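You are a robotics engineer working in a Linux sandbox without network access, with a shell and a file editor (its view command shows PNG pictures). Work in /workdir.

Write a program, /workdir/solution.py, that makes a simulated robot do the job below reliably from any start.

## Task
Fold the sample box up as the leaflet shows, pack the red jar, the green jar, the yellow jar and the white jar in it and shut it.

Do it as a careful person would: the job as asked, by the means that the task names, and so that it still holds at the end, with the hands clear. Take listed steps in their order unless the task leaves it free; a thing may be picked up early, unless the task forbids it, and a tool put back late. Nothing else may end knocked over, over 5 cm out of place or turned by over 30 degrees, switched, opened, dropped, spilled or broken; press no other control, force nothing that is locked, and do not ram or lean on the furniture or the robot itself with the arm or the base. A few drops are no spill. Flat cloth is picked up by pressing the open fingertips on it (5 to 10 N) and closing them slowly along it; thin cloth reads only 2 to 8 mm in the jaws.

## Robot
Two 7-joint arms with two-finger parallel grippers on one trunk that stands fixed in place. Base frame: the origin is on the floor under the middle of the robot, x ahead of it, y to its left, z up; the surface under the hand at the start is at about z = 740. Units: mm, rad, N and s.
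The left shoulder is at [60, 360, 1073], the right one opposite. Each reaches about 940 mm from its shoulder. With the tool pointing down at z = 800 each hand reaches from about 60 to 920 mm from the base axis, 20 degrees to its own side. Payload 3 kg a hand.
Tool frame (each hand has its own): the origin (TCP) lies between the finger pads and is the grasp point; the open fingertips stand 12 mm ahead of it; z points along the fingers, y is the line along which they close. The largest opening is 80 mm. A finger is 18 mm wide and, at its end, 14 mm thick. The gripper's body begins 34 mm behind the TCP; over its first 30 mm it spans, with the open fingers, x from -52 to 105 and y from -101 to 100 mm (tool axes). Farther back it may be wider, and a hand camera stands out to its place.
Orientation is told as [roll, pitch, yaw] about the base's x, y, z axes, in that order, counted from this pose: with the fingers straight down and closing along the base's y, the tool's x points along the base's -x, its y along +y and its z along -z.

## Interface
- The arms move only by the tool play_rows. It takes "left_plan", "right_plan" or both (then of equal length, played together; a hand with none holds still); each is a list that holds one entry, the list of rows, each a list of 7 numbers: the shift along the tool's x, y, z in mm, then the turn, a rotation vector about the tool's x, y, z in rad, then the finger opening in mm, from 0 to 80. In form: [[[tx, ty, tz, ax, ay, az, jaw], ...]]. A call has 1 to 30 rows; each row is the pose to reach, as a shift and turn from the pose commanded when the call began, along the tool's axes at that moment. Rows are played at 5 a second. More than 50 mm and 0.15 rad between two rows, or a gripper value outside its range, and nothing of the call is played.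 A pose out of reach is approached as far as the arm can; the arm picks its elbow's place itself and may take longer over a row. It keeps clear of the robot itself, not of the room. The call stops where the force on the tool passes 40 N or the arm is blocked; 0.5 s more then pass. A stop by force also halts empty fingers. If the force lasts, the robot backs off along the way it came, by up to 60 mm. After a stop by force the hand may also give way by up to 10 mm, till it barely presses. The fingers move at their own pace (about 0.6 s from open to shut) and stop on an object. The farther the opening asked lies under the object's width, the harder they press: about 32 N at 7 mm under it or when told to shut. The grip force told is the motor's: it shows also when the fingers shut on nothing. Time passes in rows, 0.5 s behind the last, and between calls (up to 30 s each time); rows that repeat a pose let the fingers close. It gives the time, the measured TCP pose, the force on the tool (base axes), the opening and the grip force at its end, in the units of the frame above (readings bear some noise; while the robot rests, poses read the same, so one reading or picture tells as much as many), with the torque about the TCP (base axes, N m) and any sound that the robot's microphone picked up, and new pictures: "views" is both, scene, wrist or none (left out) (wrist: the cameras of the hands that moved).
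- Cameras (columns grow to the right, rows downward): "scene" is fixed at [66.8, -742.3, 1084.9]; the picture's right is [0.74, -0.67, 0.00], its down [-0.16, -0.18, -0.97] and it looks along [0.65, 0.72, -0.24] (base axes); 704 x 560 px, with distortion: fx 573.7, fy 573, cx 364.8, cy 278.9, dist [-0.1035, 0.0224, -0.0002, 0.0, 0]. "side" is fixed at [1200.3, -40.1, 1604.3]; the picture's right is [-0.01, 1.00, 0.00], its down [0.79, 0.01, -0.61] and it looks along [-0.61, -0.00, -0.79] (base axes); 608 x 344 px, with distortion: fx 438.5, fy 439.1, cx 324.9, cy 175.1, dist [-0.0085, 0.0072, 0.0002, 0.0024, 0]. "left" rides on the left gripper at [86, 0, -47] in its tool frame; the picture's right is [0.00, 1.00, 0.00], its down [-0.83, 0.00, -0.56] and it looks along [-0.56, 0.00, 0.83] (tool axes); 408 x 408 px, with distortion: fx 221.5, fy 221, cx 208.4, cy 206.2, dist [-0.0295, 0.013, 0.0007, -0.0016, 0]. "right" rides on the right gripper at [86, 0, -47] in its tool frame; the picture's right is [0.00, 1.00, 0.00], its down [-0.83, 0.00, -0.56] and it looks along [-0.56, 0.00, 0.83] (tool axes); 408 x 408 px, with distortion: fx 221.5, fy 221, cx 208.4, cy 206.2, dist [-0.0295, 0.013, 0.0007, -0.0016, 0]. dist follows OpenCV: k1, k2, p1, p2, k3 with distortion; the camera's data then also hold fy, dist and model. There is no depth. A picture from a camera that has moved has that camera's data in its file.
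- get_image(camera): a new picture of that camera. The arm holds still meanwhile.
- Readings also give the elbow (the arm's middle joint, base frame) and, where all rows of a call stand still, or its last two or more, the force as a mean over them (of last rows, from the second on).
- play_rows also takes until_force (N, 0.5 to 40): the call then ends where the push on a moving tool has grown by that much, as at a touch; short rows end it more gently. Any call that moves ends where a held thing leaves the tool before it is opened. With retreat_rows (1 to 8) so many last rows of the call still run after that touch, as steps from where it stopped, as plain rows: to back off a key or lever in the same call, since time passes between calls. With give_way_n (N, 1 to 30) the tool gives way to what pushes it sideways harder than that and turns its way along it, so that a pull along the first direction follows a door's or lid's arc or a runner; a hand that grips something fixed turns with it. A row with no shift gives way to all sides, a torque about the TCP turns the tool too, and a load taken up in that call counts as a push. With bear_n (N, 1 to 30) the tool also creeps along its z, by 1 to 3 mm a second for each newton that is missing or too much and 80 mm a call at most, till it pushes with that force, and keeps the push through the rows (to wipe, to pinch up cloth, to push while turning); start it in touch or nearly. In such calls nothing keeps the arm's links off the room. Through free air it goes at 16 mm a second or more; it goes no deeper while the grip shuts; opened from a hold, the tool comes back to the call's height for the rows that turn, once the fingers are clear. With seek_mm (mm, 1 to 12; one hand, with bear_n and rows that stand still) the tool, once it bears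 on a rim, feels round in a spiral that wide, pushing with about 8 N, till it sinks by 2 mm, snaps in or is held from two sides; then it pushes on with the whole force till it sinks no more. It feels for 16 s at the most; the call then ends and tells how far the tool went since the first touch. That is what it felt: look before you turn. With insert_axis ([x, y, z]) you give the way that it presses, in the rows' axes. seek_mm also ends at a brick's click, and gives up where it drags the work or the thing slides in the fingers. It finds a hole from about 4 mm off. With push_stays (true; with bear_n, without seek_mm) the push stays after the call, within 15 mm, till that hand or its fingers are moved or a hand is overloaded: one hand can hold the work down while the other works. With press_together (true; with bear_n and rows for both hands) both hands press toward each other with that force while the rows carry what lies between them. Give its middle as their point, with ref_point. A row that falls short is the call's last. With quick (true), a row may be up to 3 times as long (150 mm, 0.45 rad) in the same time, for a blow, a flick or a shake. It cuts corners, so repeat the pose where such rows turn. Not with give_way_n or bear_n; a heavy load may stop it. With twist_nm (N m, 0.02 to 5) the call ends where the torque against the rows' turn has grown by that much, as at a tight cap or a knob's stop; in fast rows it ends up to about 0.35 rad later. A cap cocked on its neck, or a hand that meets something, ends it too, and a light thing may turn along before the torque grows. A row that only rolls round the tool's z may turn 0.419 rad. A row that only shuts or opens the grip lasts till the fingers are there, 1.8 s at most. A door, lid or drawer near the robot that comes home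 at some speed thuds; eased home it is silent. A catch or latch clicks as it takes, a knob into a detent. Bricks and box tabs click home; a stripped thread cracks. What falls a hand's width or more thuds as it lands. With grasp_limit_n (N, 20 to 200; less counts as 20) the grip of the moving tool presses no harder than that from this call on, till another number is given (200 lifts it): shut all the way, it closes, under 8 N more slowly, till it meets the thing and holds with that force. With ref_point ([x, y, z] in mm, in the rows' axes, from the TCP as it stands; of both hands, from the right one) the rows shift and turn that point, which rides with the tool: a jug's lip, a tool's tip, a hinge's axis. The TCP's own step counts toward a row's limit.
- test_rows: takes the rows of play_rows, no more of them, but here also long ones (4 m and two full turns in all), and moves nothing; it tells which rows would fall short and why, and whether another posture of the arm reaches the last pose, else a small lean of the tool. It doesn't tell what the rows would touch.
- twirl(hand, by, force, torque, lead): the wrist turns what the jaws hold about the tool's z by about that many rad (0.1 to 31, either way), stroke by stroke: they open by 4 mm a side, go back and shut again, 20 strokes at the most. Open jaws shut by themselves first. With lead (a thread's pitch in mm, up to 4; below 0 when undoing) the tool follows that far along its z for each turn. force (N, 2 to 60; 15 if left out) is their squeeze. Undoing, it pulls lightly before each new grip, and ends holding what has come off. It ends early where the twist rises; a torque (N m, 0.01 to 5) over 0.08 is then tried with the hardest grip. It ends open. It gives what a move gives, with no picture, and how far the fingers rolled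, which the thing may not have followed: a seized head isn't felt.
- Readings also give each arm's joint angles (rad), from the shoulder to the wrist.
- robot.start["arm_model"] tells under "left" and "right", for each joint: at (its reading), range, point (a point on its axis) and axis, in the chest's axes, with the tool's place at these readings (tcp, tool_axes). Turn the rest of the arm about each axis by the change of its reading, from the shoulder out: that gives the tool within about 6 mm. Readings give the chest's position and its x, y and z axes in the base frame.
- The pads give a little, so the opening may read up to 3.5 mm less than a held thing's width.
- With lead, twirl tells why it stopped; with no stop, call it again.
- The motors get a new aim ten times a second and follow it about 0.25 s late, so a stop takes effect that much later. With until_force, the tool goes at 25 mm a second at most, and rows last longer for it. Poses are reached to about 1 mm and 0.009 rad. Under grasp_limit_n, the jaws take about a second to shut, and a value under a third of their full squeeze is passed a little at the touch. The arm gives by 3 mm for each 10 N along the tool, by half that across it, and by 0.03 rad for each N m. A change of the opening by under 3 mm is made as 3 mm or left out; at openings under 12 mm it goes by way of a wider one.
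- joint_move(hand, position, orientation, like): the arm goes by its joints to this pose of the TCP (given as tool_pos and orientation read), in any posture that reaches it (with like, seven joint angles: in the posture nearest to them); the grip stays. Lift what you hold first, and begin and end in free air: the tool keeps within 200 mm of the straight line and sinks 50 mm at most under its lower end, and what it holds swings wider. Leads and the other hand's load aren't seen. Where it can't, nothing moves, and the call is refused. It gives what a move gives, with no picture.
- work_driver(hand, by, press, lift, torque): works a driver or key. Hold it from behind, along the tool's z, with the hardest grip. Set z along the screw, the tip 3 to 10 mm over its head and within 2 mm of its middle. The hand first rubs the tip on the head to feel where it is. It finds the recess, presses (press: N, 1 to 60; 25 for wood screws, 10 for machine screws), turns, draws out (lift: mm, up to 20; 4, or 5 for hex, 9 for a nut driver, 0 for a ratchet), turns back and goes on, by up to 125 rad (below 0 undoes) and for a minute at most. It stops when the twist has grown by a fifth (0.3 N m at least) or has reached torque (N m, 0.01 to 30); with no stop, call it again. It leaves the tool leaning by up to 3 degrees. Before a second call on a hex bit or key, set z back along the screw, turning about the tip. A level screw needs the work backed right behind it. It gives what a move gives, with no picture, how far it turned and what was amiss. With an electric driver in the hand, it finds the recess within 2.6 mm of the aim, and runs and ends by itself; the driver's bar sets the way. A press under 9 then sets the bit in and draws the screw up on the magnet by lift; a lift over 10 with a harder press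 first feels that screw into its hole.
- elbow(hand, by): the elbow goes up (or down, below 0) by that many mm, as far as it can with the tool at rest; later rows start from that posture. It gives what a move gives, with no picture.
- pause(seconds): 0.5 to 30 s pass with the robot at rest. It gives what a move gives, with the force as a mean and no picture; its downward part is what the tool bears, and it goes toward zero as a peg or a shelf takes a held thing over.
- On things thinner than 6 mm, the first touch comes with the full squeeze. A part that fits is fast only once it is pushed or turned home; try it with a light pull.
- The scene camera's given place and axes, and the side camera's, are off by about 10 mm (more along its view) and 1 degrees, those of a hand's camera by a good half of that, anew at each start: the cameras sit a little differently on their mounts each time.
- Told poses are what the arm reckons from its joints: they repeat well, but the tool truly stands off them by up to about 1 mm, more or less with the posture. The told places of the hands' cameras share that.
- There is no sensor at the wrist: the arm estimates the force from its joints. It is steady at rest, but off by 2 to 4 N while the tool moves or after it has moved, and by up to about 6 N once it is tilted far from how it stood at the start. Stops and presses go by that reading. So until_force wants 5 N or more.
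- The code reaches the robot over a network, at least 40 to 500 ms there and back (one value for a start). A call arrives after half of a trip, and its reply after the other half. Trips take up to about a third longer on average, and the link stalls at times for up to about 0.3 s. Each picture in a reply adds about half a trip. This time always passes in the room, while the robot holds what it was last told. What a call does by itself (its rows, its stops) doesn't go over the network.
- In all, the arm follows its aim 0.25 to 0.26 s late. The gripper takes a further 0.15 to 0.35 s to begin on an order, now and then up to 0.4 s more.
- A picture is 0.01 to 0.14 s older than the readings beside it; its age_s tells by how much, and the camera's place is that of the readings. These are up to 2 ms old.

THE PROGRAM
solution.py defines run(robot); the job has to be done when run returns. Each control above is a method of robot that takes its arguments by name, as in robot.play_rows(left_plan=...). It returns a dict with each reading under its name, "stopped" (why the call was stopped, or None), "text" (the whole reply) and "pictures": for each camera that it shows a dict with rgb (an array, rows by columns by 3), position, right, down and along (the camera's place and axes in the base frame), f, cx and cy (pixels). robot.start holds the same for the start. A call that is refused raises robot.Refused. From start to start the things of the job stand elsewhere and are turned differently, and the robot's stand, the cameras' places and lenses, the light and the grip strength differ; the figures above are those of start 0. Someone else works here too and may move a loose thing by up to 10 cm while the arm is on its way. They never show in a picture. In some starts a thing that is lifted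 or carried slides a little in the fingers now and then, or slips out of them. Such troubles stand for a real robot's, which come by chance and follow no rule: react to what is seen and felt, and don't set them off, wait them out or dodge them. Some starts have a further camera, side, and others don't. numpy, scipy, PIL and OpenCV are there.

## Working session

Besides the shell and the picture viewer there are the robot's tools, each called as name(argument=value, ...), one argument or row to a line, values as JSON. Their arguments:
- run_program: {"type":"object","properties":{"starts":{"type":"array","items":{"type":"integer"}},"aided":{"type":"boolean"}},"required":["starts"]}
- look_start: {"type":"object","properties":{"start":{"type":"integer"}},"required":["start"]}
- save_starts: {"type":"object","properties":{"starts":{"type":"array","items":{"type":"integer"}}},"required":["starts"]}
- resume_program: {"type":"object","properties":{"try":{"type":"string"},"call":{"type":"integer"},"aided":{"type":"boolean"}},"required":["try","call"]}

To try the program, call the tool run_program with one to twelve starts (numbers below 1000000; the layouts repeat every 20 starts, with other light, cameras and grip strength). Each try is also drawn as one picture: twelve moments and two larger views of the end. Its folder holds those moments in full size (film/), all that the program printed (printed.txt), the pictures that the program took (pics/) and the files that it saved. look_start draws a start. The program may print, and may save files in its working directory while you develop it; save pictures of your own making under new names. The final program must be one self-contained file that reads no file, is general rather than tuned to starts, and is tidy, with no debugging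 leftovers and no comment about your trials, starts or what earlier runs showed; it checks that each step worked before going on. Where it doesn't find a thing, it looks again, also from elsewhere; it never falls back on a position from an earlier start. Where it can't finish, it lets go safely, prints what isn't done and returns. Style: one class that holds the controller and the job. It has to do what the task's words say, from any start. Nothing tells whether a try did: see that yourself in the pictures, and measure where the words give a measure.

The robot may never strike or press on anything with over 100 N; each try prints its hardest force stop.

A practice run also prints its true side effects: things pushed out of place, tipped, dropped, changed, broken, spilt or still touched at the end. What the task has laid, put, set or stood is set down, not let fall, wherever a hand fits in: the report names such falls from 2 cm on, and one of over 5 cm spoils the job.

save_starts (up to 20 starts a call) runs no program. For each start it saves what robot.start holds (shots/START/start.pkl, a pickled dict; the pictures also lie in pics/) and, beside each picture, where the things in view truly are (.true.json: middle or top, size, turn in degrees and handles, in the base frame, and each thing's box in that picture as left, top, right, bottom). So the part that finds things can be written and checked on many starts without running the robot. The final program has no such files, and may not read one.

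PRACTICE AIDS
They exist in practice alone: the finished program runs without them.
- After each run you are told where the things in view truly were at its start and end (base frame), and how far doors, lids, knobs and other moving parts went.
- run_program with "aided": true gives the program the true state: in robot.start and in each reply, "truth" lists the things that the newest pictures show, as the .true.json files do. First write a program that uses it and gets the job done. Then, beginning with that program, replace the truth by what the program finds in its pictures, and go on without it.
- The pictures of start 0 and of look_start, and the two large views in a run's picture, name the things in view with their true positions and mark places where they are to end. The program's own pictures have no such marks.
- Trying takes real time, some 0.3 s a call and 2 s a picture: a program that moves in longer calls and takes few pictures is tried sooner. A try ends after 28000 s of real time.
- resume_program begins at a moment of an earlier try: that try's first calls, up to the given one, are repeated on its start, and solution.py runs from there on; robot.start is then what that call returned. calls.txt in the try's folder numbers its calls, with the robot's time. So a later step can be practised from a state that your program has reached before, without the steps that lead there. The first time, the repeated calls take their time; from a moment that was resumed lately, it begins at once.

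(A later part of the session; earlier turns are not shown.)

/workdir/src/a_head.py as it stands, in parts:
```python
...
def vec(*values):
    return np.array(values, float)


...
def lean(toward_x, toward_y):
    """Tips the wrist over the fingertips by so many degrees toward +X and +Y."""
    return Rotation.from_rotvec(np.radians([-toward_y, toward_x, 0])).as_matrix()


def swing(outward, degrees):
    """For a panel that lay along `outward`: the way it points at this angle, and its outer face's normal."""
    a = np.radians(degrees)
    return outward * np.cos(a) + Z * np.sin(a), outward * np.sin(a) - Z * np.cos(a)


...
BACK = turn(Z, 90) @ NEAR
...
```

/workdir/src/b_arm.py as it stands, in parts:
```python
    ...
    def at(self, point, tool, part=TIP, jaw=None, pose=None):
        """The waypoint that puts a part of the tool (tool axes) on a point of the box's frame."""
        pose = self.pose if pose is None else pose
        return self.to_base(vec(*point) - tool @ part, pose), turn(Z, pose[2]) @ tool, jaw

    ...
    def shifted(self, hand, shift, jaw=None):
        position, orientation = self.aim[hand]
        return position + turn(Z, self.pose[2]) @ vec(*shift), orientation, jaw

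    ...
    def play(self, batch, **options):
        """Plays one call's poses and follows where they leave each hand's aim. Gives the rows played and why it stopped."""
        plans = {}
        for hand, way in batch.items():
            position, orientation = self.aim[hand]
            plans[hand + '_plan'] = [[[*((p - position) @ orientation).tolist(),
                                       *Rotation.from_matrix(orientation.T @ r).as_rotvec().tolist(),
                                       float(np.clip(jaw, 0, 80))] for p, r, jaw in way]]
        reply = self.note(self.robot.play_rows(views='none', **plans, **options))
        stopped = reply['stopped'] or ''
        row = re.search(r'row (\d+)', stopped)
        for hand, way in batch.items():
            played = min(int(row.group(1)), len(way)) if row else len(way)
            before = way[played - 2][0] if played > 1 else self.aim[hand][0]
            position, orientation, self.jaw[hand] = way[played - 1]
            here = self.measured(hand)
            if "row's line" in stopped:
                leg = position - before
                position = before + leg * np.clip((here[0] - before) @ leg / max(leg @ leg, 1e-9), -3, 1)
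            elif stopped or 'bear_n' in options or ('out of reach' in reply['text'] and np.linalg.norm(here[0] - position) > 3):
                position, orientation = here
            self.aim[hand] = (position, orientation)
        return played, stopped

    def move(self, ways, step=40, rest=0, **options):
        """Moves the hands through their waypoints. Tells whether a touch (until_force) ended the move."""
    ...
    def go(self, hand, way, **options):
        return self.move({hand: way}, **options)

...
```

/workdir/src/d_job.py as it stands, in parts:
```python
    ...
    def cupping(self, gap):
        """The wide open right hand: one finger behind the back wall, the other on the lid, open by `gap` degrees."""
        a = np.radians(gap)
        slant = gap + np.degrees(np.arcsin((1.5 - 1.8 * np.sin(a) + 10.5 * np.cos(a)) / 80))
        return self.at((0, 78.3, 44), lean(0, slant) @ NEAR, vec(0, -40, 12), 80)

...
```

View /workdir/runs/049_start13/film.png

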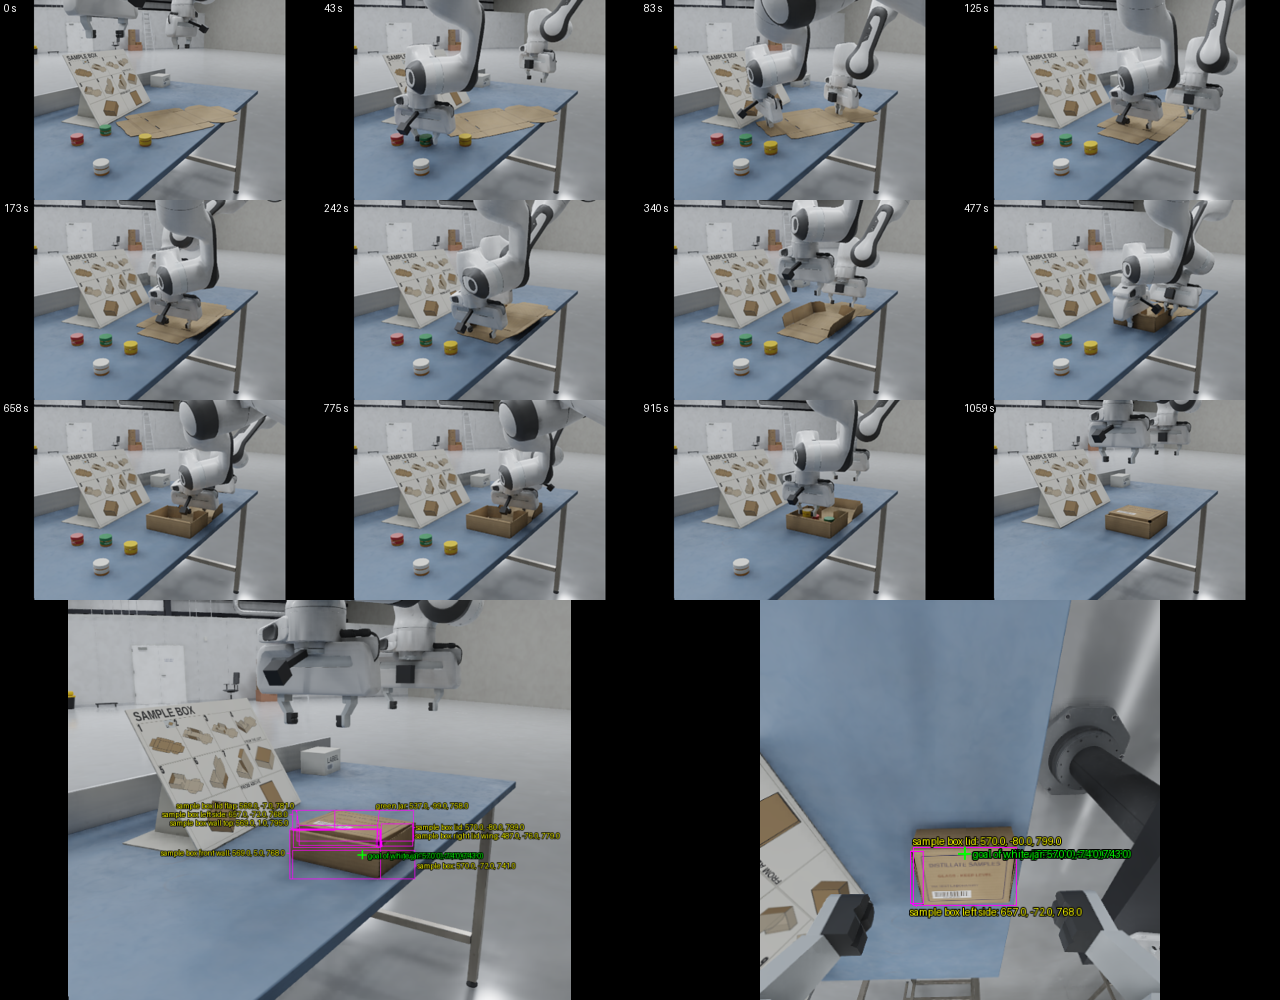

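```bash
cd /workdir; ls runs/049_start16/state* | tail -7 | tr '\n' ' '; T(){ sed -n "$2,$3p" runs/049_start$1/trace.txt | sed 's/play_rows //; s/stopped in //; s/the force on the tool//; s/play<//' | cut -c1-140; echo; }; T 13 330 340;  T 13 364 370; T 16 72 78; T 11 168 171
dev/x $(ls runs/049_start16/state_4* | head -1) <<'E'
tool = lean(0, -70) @ BACK
N=('back wall','lid','lid flap','left lid wing','right lid wing')
def pushing(gap, droop):
    along, normal = swing(Y, 180 + droop)
    edge = vec(0, 76.5, 54.5) + 143 * swing(Y, 180 - gap)[0]
    return s.at(edge + 26 * along + (1.5 + 9 * abs(tool[:, 0] @ normal)) * normal, tool, jaw=70)
tr(s,'0',*N)
gaps = (22, 20, 18, 16.5, 15.5)
s.move({'left': [pushing(gap, np.interp(gap, (15.5, 24), (88, 86))) for gap in gaps], 'right': [s.cupping(gap) for gap in gaps]}, step=3)
tr(s,'1',*N); s.robot.get_image(camera='left')
s.go('left', s.shifted('left', (0, -12, 2)), step=6)
tr(s,'2',*N); s.robot.get_image(camera='left')
s.go('left', s.shifted('left', (0, -48, 28)), step=6)
tr(s,'3',*N); s.robot.get_image(camera='left')
for gap in (14,12,10):
    s.go('right', s.cupping(gap), step=1, until_force=15); tr(s,gap,*N)
E
```

```text
runs/049_start16/state_389.pkl runs/049_start16/state_410.pkl runs/049_start16/state_448.pkl runs/049_start16/state_470.pkl runs/049_start16/state_491.pkl runs/049_start16/state_512.pkl runs/049_start16/state_534.pkl 330 637.4 crease<fold_flap L(-2.6,158.1,16.9)F(5,-5,22)w50q0.4 R(-1.0,327.0,98.8)F(1,0,1)w0q0.3  
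331 638.4 find_edge<lift_edge L(-2.6,158.2,16.9)F(4,-5,23)w50q0.4 R(-0.9,338.4,44.4)F(0,-1,1)w0q0.2  
332 639.8 find_edge<lift_edge L(-2.6,158.2,16.9)F(4,-5,21)w50q0.4 R(-1.1,338.3,16.6)F(-1,-2,2)w0q0.2  
333 641.6 find_edge<lift_edge L(-2.6,158.2,16.9)F(3,-5,21)w50q0.4 R(-0.7,338.8,14.9)F(0,-1,1)w0q0.2  
334 644.1 touch<find_edge L(-2.7,158.2,16.9)F(3,-4,21)w50q0.4 R(-0.9,332.8,14.6)F(-1,2,0)w0q0.2 row 9 (right hand):  changed by as much as w
335 645.5 touch<find_edge L(-2.7,158.2,16.9)F(3,-4,21)w50q0.4 R(-0.8,332.8,14.5)F(-1,2,-0)w0q0.2 row 4 (right hand):  changed by as much as 
336 646.7 lift_edge<crease L(-2.7,158.2,16.9)F(4,-6,23)w50q0.4 R(-0.8,332.4,14.3)F(1,11,1)w0q0.2  
337 652.9 lift_edge<crease L(-2.8,158.3,16.9)F(4,-5,22)w50q0.4 R(-1.0,317.9,37.2)F(0,-0,1)w0q0.2  
338 654.1 lift_edge<crease L(-2.8,158.3,16.9)F(4,-5,22)w50q0.4 R(-0.9,340.2,41.3)F(1,-3,0)w0q0.2  
339 657.1 bend<crease L(-2.6,158.1,16.9)F(4,-6,23)w50q0.4 R(-0.9,335.9,85.2)F(0,-2,-0)w0q0.9  
340 658.1 bend<crease L(-2.6,158.1,16.9)F(4,-5,23)w50q0.4 R(-0.3,335.9,38.3)F(-0,-0,2)w0q0.8  

364 706.2 touch<find_edge L(-1.2,158.3,16.8)F(5,-6,22)w50q0.4 R(-0.3,332.2,14.0)F(1,1,1)w0q0.2 row 5 (right hand):  changed by as much as wa
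365 707.5 lift_edge<crease L(-1.3,158.3,16.8)F(5,-5,22)w50q0.4 R(-0.2,331.5,14.4)F(1,10,1)w0q0.2  
366 713.7 lift_edge<crease L(-1.4,158.2,16.9)F(4,-5,22)w50q0.4 R(-0.6,317.1,37.4)F(-0,0,1)w0q0.3  
367 714.9 lift_edge<crease L(-1.5,158.2,16.9)F(4,-6,23)w50q0.4 R(-0.3,338.8,41.8)F(1,-2,-1)w0q0.3  
368 718.0 bend<crease L(-0.9,158.2,16.9)F(4,-4,22)w50q0.4 R(-0.2,337.5,84.9)F(1,-3,-1)w0q1.0  
369 719.1 bend<crease L(-0.9,158.2,16.9)F(4,-4,22)w50q0.4 R(-0.6,337.3,37.5)F(-0,-2,1)w0q0.9  
370 720.3 bend<crease L(-1.0,158.2,16.9)F(4,-4,22)w50q0.4 R(-0.7,337.0,18.0)F(1,0,1)w0q0.8  

72 103.6 press<hold L(-0.2,-53.9,16.9)F(4,-6,21)w80q0.4 R(4.8,245.2,153.1)F(0,0,2)w80q0.4  
73 105.4 start_side L(-0.4,-53.8,16.9)F(4,-4,21)w80q0.4 R(-149.7,111.4,114.2)F(0,1,2)w0q0.4  
74 106.3 crease<start_side L(-0.5,-53.8,16.9)F(3,-3,22)w80q0.4 R(-149.6,56.7,99.6)F(1,1,1)w0q0.4  
75 107.3 find_edge<lift_edge L(-0.5,-53.8,16.9)F(3,-4,23)w80q0.4 R(-162.0,47.1,47.3)F(-0,0,1)w0q0.4  
76 108.7 find_edge<lift_edge L(-0.5,-53.8,16.9)F(3,-4,23)w80q0.4 R(-161.7,46.8,20.0)F(1,1,2)w0q0.3  
77 110.4 find_edge<lift_edge L(-0.6,-53.7,16.9)F(3,-4,23)w80q0.4 R(-161.8,47.1,17.5)F(-0,0,1)w0q0.3  
78 113.8 touch<find_edge L(-0.8,-53.9,16.8)F(3,-4,23)w80q0.4 R(-146.2,47.0,17.4)F(-1,0,1)w0q0.3  

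168 361.5 fold_ears L(57.8,-103.9,28.5)F(1,-1,2)w0q0.3 R(-1.6,163.0,16.4)F(3,1,21)w80q0.6  
169 362.8 fold_ears L(58.1,-105.2,97.8)F(1,-2,1)w0q0.4 R(-1.6,163.0,16.4)F(4,1,23)w80q0.6  
170 363.9 rise<perch<look L(57.8,-104.2,101.8)F(4,2,3)w0q0.4 R(-1.0,163.4,17.4)F(1,1,1)w80q0.6 row 2 (right hand):  passed its limit at 40 N
171 366.0 let_go<let_go L(64.9,-116.2,152.4)F(1,-1,1)w0q0.6 R(-1.4,163.6,17.1)F(1,2,1)w80q0.6  
```

resume_program(
  try="049_start16",
  call=437,
  aided=true,
)

```text
start 16: the program ran to its end; ended at 830 s after 16 calls; force stops 0; side effects: sample box lid is still touched; picture: runs/050_start16/film.png
truly, at the start (base frame, mm): sample box middle [620.0, -8.0, 741.0], turned 179.0 degrees; red jar middle [430.0, 247.0, 755.0], turned -174.0 degrees; sample box inside top [620.0, -10.0, 743.0], turned 179.0 degrees; green jar middle [505.0, 216.0, 755.0], turned -179.0 degrees; yellow jar middle [624.0, 235.0, 755.0], turned -15.0 degrees; white jar middle [727.0, 222.0, 755.0], turned 96.0 degrees; box leaflet middle [876.0, -179.0, 873.0], turned -86.0 degrees; sample box lid middle [617.0, -209.0, 741.0], turned to 0.0 degrees (shut 90.0, open 0.0); sample box back wall middle [619.0, -111.0, 741.0], turned to -0.0 degrees (shut 90.0, open 0.0); sample box left lid wing middle [720.0, -214.0, 741.0], turned to 0.0 degrees (shut 90.0, open 0.0); sample box left back ear middle [732.0, -112.0, 741.0], turned to 0.0 degrees (shut 90.0, open 0.0); sample box lid flap middle [616.0, -303.0, 741.0], turned to 0.0 degrees (shut 90.0, open 0.0); sample box right lid wing middle [515.0, -211.0, 741.0], turned to 0.0 degrees (shut 90.0, open 0.0); sample box right back ear middle [506.0, -109.0, 741.0], turned to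 0.0 degrees (shut 90.0, open 0.0); sample box left side middle [733.0, -10.0, 741.0], turned to -0.0 degrees (shut 90.0, open 0.0); sample box right side middle [507.0, -7.0, 741.0], turned to -0.0 degrees (shut 90.0, open 0.0)
truly, at the end (base frame, mm): sample box middle [528.0, -57.0, 741.0], turned 180.0 degrees; red jar middle [560.0, -84.0, 758.0], turned 175.0 degrees; sample box inside top [528.0, -59.0, 743.0], turned 180.0 degrees; green jar middle [496.0, -83.0, 758.0], turned 170.0 degrees; yellow jar middle [561.0, -36.0, 758.0], turned -25.0 degrees; white jar middle [497.0, -35.0, 758.0], turned 85.0 degrees; sample box lid middle [528.0, -66.0, 808.0], turned to 82.6 degrees (shut 90.0, open 0.0); sample box back wall middle [527.0, -135.0, 768.0], turned to 86.8 degrees (shut 90.0, open 0.0); sample box left back ear middle [585.0, -131.0, 768.0], turned to 89.4 degrees (shut 90.0, open 0.0); sample box right back ear middle [470.0, -130.0, 768.0], turned to 89.4 degrees (shut 90.0, open 0.0); sample box wall top middle [528.0, 16.0, 795.0], turned to 89.6 degrees (shut 90.0, open 0.0); sample box lid flap middle [528.0, 7.0, 799.0], turned to 93.0 degrees (shut 90.0, open 0.0); sample box front wall middle [528.0, 20.0, 768.0], turned to 89.5 degrees (shut 90.0, open 0.0); sample box left lid wing middle [609.0, -60.0, 788.0], turned to 92.1 degrees (shut 90.0, open 0.0); sample box right lid wing middle [446.0, -59.0, 788.0], turned to 91.6 degrees (shut 90.0, open 0.0); sample box inner wall middle [528.0, 13.0, 768.0], turned to 89.7 degrees (shut 90.0, open 0.0)
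truly, parts that move: sample box lid turns from 90 (shut) to 0 (open) degrees: 0 at the start, -0.2 to 82.6 on the way, 82.6 at the end; sample box back wall turns from 90 (shut) to 0 (open) degrees: -0 at the start, -0.4 to 90.5 on the way, 86.8 at the end; sample box left lid wing turns from 90 (shut) to 0 (open) degrees: 0 at the start, 0 to 156.1 on the way, 92.1 at the end; sample box left back ear turns from 90 (shut) to 0 (open) degrees: 0 at the start, 0 to 144.6 on the way, 89.4 at the end; sample box lid flap turns from 90 (shut) to 0 (open) degrees: 0 at the start, 0 to 125.5 on the way, 93 at the end; sample box right lid wing turns from 90 (shut) to 0 (open) degrees: 0 at the start, 0 to 155.1 on the way, 91.6 at the end; sample box right back ear turns from 90 (shut) to 0 (open) degrees: 0 at the start, 0 to 146.4 on the way, 89.4 at the end; sample box left side turns from 90 (shut) to 0 (open) degrees: -0 at the start, -0 to 133.3 on the way, 89.2 at the end
```

```bash
cd /workdir; dev/G | cut -c1-200; ls runs/$(ls runs | tail -1)/pics | grep png | tr '\n' ' '
```

```text
## 050_start16
[1 821s] 0 bw=88.5 lid=64.9 lf=109.8 llw=None rlw=None L(-0.4,-72.1,91.1)F(1,-2,0)w69.9 R(-0.5,51.0,77.0)F(0,3,1)w79.8
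[3 823s] 1 bw=86.6 lid=77.8 lf=102.7 llw=None rlw=None L(0.1,-77.3,70.8)F(0,-2,0)w69.9 R(-0.3,46.2,71.2)F(0,3,1)w79.8
[6 824s] 2 bw=86.5 lid=77.8 lf=93.6 llw=None rlw=None L(0.1,-88.7,73.1)F(1,-1,-0)w69.9 R(-0.2,46.2,71.2)F(0,3,0)w80.2
[9 827s] 3 bw=86.5 lid=77.9 lf=93.6 llw=92.2 rlw=91.7 L(0.4,-137.2,101.5)F(1,-1,1)w69.9 R(-0.1,46.2,71.2)F(1,2,1)w80.2
[12 828s] 14 bw=86.4 lid=79.1 lf=93.3 llw=92.2 rlw=91.7 L(0.5,-136.8,101.4)F(2,-1,1)w69.9 R(-0.3,46.2,70.7)F(0,2,1)w80.2
[14 829s] 12 bw=86.9 lid=81.2 lf=93.5 llw=92.2 rlw=91.7 L(0.4,-136.8,101.4)F(1,0,0)w69.9 R(0.0,44.2,69.3)F(-0,1,1)w80.2
[16 830s] 10 bw=86.8 lid=82.6 lf=93.0 llw=92.1 rlw=91.6 L(0.4,-136.8,101.4)F(2,-0,0)w69.9 R(0.0,44.1,68.8)F(1,1,1)w80.2
[16 830s] end
491_scene.png 493_scene.png 494_left.png 496_scene.png 497_left.png 499_scene.png 500_left.png 502_scene.png 504_scene.png 506_scene.png 
```

```bash
cd /workdir; ls; wc -l src/*; cat src/a_head.py src/b_arm.py
```

```text
dev
pics
runs
shots
solution.py
src
start0
  107 src/a_head.py
  203 src/b_arm.py
  316 src/c_eye.py
  570 src/d_job.py
   65 src/z_dev.py
 1261 total
"""Fold the sample box up, pack the four jars in it and shut it.

Most places are given in the box's own frame: the origin lies on the table under the middle of the
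box's base, Y points toward the lid, Z up, and X toward the near side (the one facing the robot).
"""
import contextlib
import itertools
import re

import cv2
import numpy as np
from scipy.optimize import least_squares
from scipy.spatial.transform import Rotation

TABLE = 740.0                       # height of the table top
CARD = 3.0                          # thickness of the card
WALL = 56.0                         # height of the rolled front wall
JAR_RADIUS, JAR_HEIGHT = 19.5, 30.0
GRASP = 24.0                        # height at which a jar is held
JARS = ('red', 'green', 'yellow', 'white')
HANDS = ('left', 'right')
SHOULDER = {'left': np.array([60.0, 360.0]), 'right': np.array([60.0, -360.0])}
X, Y, Z = np.eye(3)


def vec(*values):
    return np.array(values, float)


def turn(axis, degrees):
    return Rotation.from_rotvec(np.radians(degrees) * np.asarray(axis, float)).as_matrix()


def lean(toward_x, toward_y):
    """Tips the wrist over the fingertips by so many degrees toward +X and +Y."""
    return Rotation.from_rotvec(np.radians([-toward_y, toward_x, 0])).as_matrix()


def swing(outward, degrees):
    """For a panel that lay along `outward`: the way it points at this angle, and its outer face's normal."""
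    a = np.radians(degrees)
    return outward * np.cos(a) + Z * np.sin(a), outward * np.sin(a) - Z * np.cos(a)


# Tool orientations with the fingers down, named by the side on which the hand's camera sits.
NEAR = np.diag([1.0, -1.0, -1.0])
BACK = turn(Z, 90) @ NEAR
FRONT = turn(Z, -90) @ NEAR
NEUTRAL = np.diag([-1.0, 1.0, -1.0])        # what the robot tells as orientation [0, 0, 0]
TIP = vec(0, 0, 12)                         # the fingertips' middle in the tool frame
CAMERA = vec(86, 0, -47)                    # the hand camera's place in the tool frame


def blank():
    """The flat blank: panel -> (parent, point on the crease, way from the crease to the free edge, outline)."""
    def both_sides(half):
        return half + [(-x, y) for x, y in reversed(half)]
    panels = {
        'base': (None, None, None, both_sides([(86.5, -76.5), (86.5, 76.5)])),
        'front': ('base', (0, -76.5), -Y, both_sides([(87, -76.5), (87, -130)])),
        'top': ('front', (0, -130), -Y, both_sides([(84.5, -130), (84.5, -136.5)])),
        'inner': ('top', (0, -136.5), -Y, both_sides([(84.2, -136.5), (80.7, -187.7)])),
        'back': ('base', (0, 76.5), Y, both_sides([(87, 76.5), (87, 129.5)])),
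        'lid': ('back', (0, 129.5), Y, both_sides([(83, 129.5), (83, 272.5)])),
        'flap': ('lid', (0, 272.5), Y, both_sides([(77.7, 272.5), (65.7, 317.2)])),
    }
    for name, s in (('near', 1), ('far', -1)):
        def mirror(outline, t=1):
            return [(s * x, t * y) for x, y in outline]
        ear = [(89.5, 73.2), (137.8, 73.2), (137.8, 113.6), (127.8, 133.1), (89.5, 133.1)]
        wing = [(82, 135.5), (96, 140.5), (108, 152), (117.6, 166.2), (127.2, 185.5), (127.2, 248.7), (82, 266)]
        panels[name + ' side'] = ('base', (s * 86.5, 0), s * X, mirror([(86.5, -73.2), (139.8, -73.2), (139.8, 73.2), (86.5, 73.2)]))
        panels[name + ' front ear'] = (name + ' side', (0, -73.2), -Y, mirror(ear, -1))
        panels[name + ' back ear'] = (name + ' side', (0, 73.2), Y, mirror(ear))
        panels[name + ' wing'] = ('lid', (s * 82, 0), s * X, mirror(wing))
        panels[name + ' tab'] = ('inner', (0, -187.7), -Y, mirror([(31, -187.7), (31, -190.7), (65, -190.7), (65, -187.7)]))
    return panels


PANELS = blank()


class BoxPacker:
    """Drives both arms, keeps track of the box and the jars through the hand cameras, and does the job."""

    CELL = 4.0      # grain of the table's map

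    def __init__(self, robot):
        self.robot = robot
        self.reading = dict(robot.start)
        self.aim = {hand: self.measured(hand) for hand in HANDS}
        self.jaw = {hand: float(np.clip(self.reading[hand + '_gripper_width'], 0, 80)) for hand in HANDS}
        self.clicks = 0
        self.carried = None                                 # the jar in the left hand
        self.holder = None                                  # the hand that holds the box,
        self.held_at, self.push = np.zeros(3), 0            # where it stood last, and how hard it bears down
        self.mount = {hand: np.zeros(6) for hand in HANDS}  # each camera's shift and turn off its told place
        self.table_warmth = {}
        self.cells = np.stack(np.meshgrid(np.arange(200, 1000, self.CELL), np.arange(-700, 700, self.CELL), indexing='ij'), -1)
        self.bare = np.zeros(self.cells.shape[:2], bool)    # where the table's top has been seen
        self.covered = self.bare.copy()                     # where the box or a jar has stood
        self.rim = self.rims()
        self.pose = vec(550, -120, 180)                     # the box's x, y and yaw; only a place to begin looking
        self.angles = dict.fromkeys(PANELS, 0.0)
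        self.jars = {}
        self.views = []

    # ------------------------------------------------------------------ moving the arms

    def note(self, reply):
        self.reading.update(reply)
        self.clicks += str(reply.get('heard')).count('click')
        return reply

    def measured(self, hand):
        orientation = Rotation.from_euler('xyz', self.reading[hand + '_orientation']).as_matrix() @ NEUTRAL
        return vec(*self.reading[hand + '_tool_pos']), orientation

    def to_base(self, point, pose=None):
        pose = self.pose if pose is None else pose
        return vec(pose[0], pose[1], TABLE) + turn(Z, pose[2]) @ point

    def to_box(self, point, pose=None):
        pose = self.pose if pose is None else pose
        return (point - vec(pose[0], pose[1], TABLE)) @ turn(Z, pose[2])

    def at(self, point, tool, part=TIP, jaw=None, pose=None):
        """The waypoint that puts a part of the tool (tool axes) on a point of the box's frame."""
        pose = self.pose if pose is None else pose
        return self.to_base(vec(*point) - tool @ part, pose), turn(Z, pose[2]) @ tool, jaw

    def aimed(self, hand, part):
        position, orientation = self.aim[hand]
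        return self.to_box(position + orientation @ part)

    def shifted(self, hand, shift, jaw=None):
        position, orientation = self.aim[hand]
        return position + turn(Z, self.pose[2]) @ vec(*shift), orientation, jaw

    @staticmethod
    def foot(tool, jaw=0, toward=0 * X):
        """The fingertips' lowest edge or corner; of those on the side `toward`, if that is given."""
        corners = np.array([(9 * a, (jaw / 2 + 14) * b, 12) for a in (-1, 1) for b in (-1, 1)])
        merit = corners @ tool.T @ (3 * toward - Z)
        return corners[merit > merit.max() - 0.3].mean(axis=0)

    def rows_for(self, ways, step):
        """Cuts the hands' waypoints into equally many poses, none farther apart than a row may be."""
        poses = {hand: [(*self.aim[hand], self.jaw[hand])] for hand in ways}
        for i in range(max(map(len, ways.values()))):
            legs = {}
            for hand, way in ways.items():
                (p0, r0, j0), (p1, r1, j1) = poses[hand][-1], way[min(i, len(way) - 1)]
                legs[hand] = (p0, r0, j0, p1 - p0, Rotation.from_matrix(r0.T @ r1).as_rotvec(), 0 if j1 is None else j1 - j0)
            count = int(max(max(np.linalg.norm(leg[3]) / step, np.linalg.norm(leg[4]) / 0.14) for leg in legs.values())) + 1
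            for hand, (p0, r0, j0, shift, twist, opening) in legs.items():
                for f in np.arange(1, count + 1) / count:
                    poses[hand].append((p0 + f * shift, r0 @ Rotation.from_rotvec(f * twist).as_matrix(), j0 + f * opening))
        return {hand: way[1:] for hand, way in poses.items()}

    def play(self, batch, **options):
        """Plays one call's poses and follows where they leave each hand's aim. Gives the rows played and why it stopped."""
        plans = {}
        for hand, way in batch.items():
            position, orientation = self.aim[hand]
            plans[hand + '_plan'] = [[[*((p - position) @ orientation).tolist(),
                                       *Rotation.from_matrix(orientation.T @ r).as_rotvec().tolist(),
                                       float(np.clip(jaw, 0, 80))] for p, r, jaw in way]]
        reply = self.note(self.robot.play_rows(views='none', **plans, **options))
        stopped = reply['stopped'] or ''
        row = re.search(r'row (\d+)', stopped)
        for hand, way in batch.items():
            played = min(int(row.group(1)), len(way)) if row else len(way)
            before = way[played - 2][0] if played > 1 else self.aim[hand][0]
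            position, orientation, self.jaw[hand] = way[played - 1]
            here = self.measured(hand)
            if "row's line" in stopped:
                leg = position - before
                position = before + leg * np.clip((here[0] - before) @ leg / max(leg @ leg, 1e-9), -3, 1)
            elif stopped or 'bear_n' in options or ('out of reach' in reply['text'] and np.linalg.norm(here[0] - position) > 3):
                position, orientation = here
            self.aim[hand] = (position, orientation)
        return played, stopped

    def move(self, ways, step=40, rest=0, **options):
        """Moves the hands through their waypoints. Tells whether a touch (until_force) ended the move."""
        if self.holder in ways:
            self.holder = None
        poses = self.rows_for({hand: way if isinstance(way, list) else [way] for hand, way in ways.items()}, step)
        poses = {hand: way + way[-1:] * rest for hand, way in poses.items()}
        jolts = 0
        while any(poses.values()):
            played, stopped = self.play({hand: way[:30] for hand, way in poses.items()}, **options)
            poses = {hand: way[played:] for hand, way in poses.items()}
            if 'held thing' in stopped:
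                if self.carried:
                    name, self.carried = self.carried, None
                    del self.jars[name]
                    raise RuntimeError(f'the {name} jar slipped from the fingers')
            elif 'passed its limit' in stopped and self.holder and jolts < 2 and (self.holder in stopped or 'until_force' in options):
                jolts += 1
                self.press(self.holder)         # an overload of either hand ends the holding hand's push
                if 'until_force' in options:
                    return True
            elif 'passed its limit' in stopped or 'blocked' in stopped:
                raise RuntimeError('a hand ran into something')
            elif stopped:
                return True
        return False

    def go(self, hand, way, **options):
        return self.move({hand: way}, **options)

    def grip(self, hand, jaw):
        self.go(hand, (*self.aim[hand], jaw), rest=3)
        return self.reading[hand + '_gripper_width']

    def wait(self, seconds):
        self.note(self.robot.pause(seconds=seconds))

    def give(self):
        """How far the hand that holds the box has been drawn along with it."""
        return (self.measured(self.holder)[0] - self.held_at) * (1, 1, 0) if self.holder else 0 * X

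    def follow_holder(self):
        shift = self.give()
        self.pose, self.held_at = self.pose + shift, self.held_at + shift

    def touch(self, hand, end, force=6):
        """Creeps toward a waypoint. Tells whether it met something that pushes back, yields, or stops it twice."""
        way, given, first = end[0] - self.aim[hand][0], self.give(), None
        way /= np.linalg.norm(way)
        for _ in range(6):
            stopped = self.go(hand, end, step=1.2, until_force=force)
            if (self.give() - given) @ way > 0.8:
                return True
            if not stopped:
                return False
            here = self.aim[hand][0]
            if -way @ self.reading[hand + '_wrist_force'] > force or (first is not None and np.linalg.norm(here - first) < 1.5):
                return True
            first = here
        return True

    def take_posture(self, hand, waypoint, wrist=None):
        """Goes by the joints to a waypoint high over the table, with the elbow upright."""
        position, orientation, _ = waypoint
        sign = -1 if hand == 'left' else 1
        out = (position - 207 * orientation[:, 2])[:2] - SHOULDER[hand]
        heading = np.arctan2(out[1], out[0])
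        roll = (heading - np.arctan2(-orientation[1, 0], -orientation[0, 0]) + np.pi) % (2 * np.pi) - np.pi
        shoulder, elbow = (np.interp(np.linalg.norm(out), (300, 550, 750), a) for a in ((-0.6, 0.1, 0.8), (2.8, 2.2, 1.2)))
        like = [sign * heading, shoulder, 0, elbow, *(wrist or (0, np.pi - shoulder - elbow, sign * roll))]
        self.note(self.robot.joint_move(hand=hand, position=position.tolist(), like=[float(q) for q in like],
                                        orientation=Rotation.from_matrix(orientation @ NEUTRAL).as_euler('xyz').tolist()))
        self.aim[hand] = (position, orientation)

    def rise(self, height):
        """Lifts both hands straight up till their fingertips are so high over the table; singly if one holds the other up."""
        for hands, slack in ((HANDS, 2), (['left'], 25), (['right'], 25)):
            missing = {hand: height - self.aimed(hand, TIP)[2] for hand in hands}
            ways = {hand: [self.shifted(hand, Z * min(up, 15)), self.shifted(hand, Z * up)] for hand, up in missing.items() if up > slack}
            if ways:
                self.move(ways, step=30)
            for hand in hands:
                if np.linalg.norm(self.measured(hand)[0] - self.aim[hand][0]) > 2:
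                    self.aim[hand] = self.measured(hand)

    def within_reach(self, hand, point, tool):
        """The tool's orientation, leaned toward the arm's shoulder if the point lies too far out for it."""
        home = self.to_box(vec(*SHOULDER[hand], TABLE)) - (point - 219 * tool[:, 2]) * (1, 1, 0)
        distance = np.linalg.norm(home[:2])
        return lean(*home[:2] / distance * np.clip((distance - 772) / 3.5, 0, 30)) @ tool

    def press(self, hand):
        """Makes a hand bear down on the box and stay so."""
        if self.push:
            self.go(hand, self.shifted(hand, 0 * Z), rest=4, bear_n=self.push, push_stays=True,
                    insert_axis=(-self.aim[hand][1][2]).tolist())
        self.holder = hand

    def hold(self, hand, point, tool, jaw, force=22):
        """Presses the fingertips on a point of the box and leaves them pressing."""
        point, foot = vec(*point), self.foot(tool, jaw)
        self.go(hand, [self.at(point + Z * up, tool, foot, jaw) for up in (70, 25)])
        self.check_unmoved(hand)
        self.go(hand, self.at(point + Z * 3.5, tool, foot), step=12)
        self.go(hand, self.at(point - Z * 6, tool, foot), step=0.6, until_force=5)
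        self.go(hand, self.shifted(hand, -1.5 * Z), step=0.5)
        self.push = force
        self.press(hand)
        self.held_at = self.measured(hand)[0]
        if abs(self.aimed(hand, foot)[2] - point[2]) > 8:
            raise RuntimeError('the box is not under the holding hand')

    def let_go(self):
        """Frees both hands from whatever they are at."""
        for hand in HANDS:
            try:
                self.aim[hand] = self.measured(hand)
                if hand == 'left' and self.carried:
                    self.set_down(self.jars[self.carried], self.aim[hand][1])
                elif self.reading[hand + '_gripper_force'] > 15 and self.reading[hand + '_gripper_width'] > 1:
                    self.grip(hand, min(self.reading[hand + '_gripper_width'] + 25, 80))
                position, orientation = self.aim[hand]
                self.go(hand, (position - 45 * orientation[:, 2] + 10 * Z, orientation, None), step=10)
            except (RuntimeError, self.robot.Refused) as trouble:
                print('while letting go:', trouble)
        self.carried = None
```

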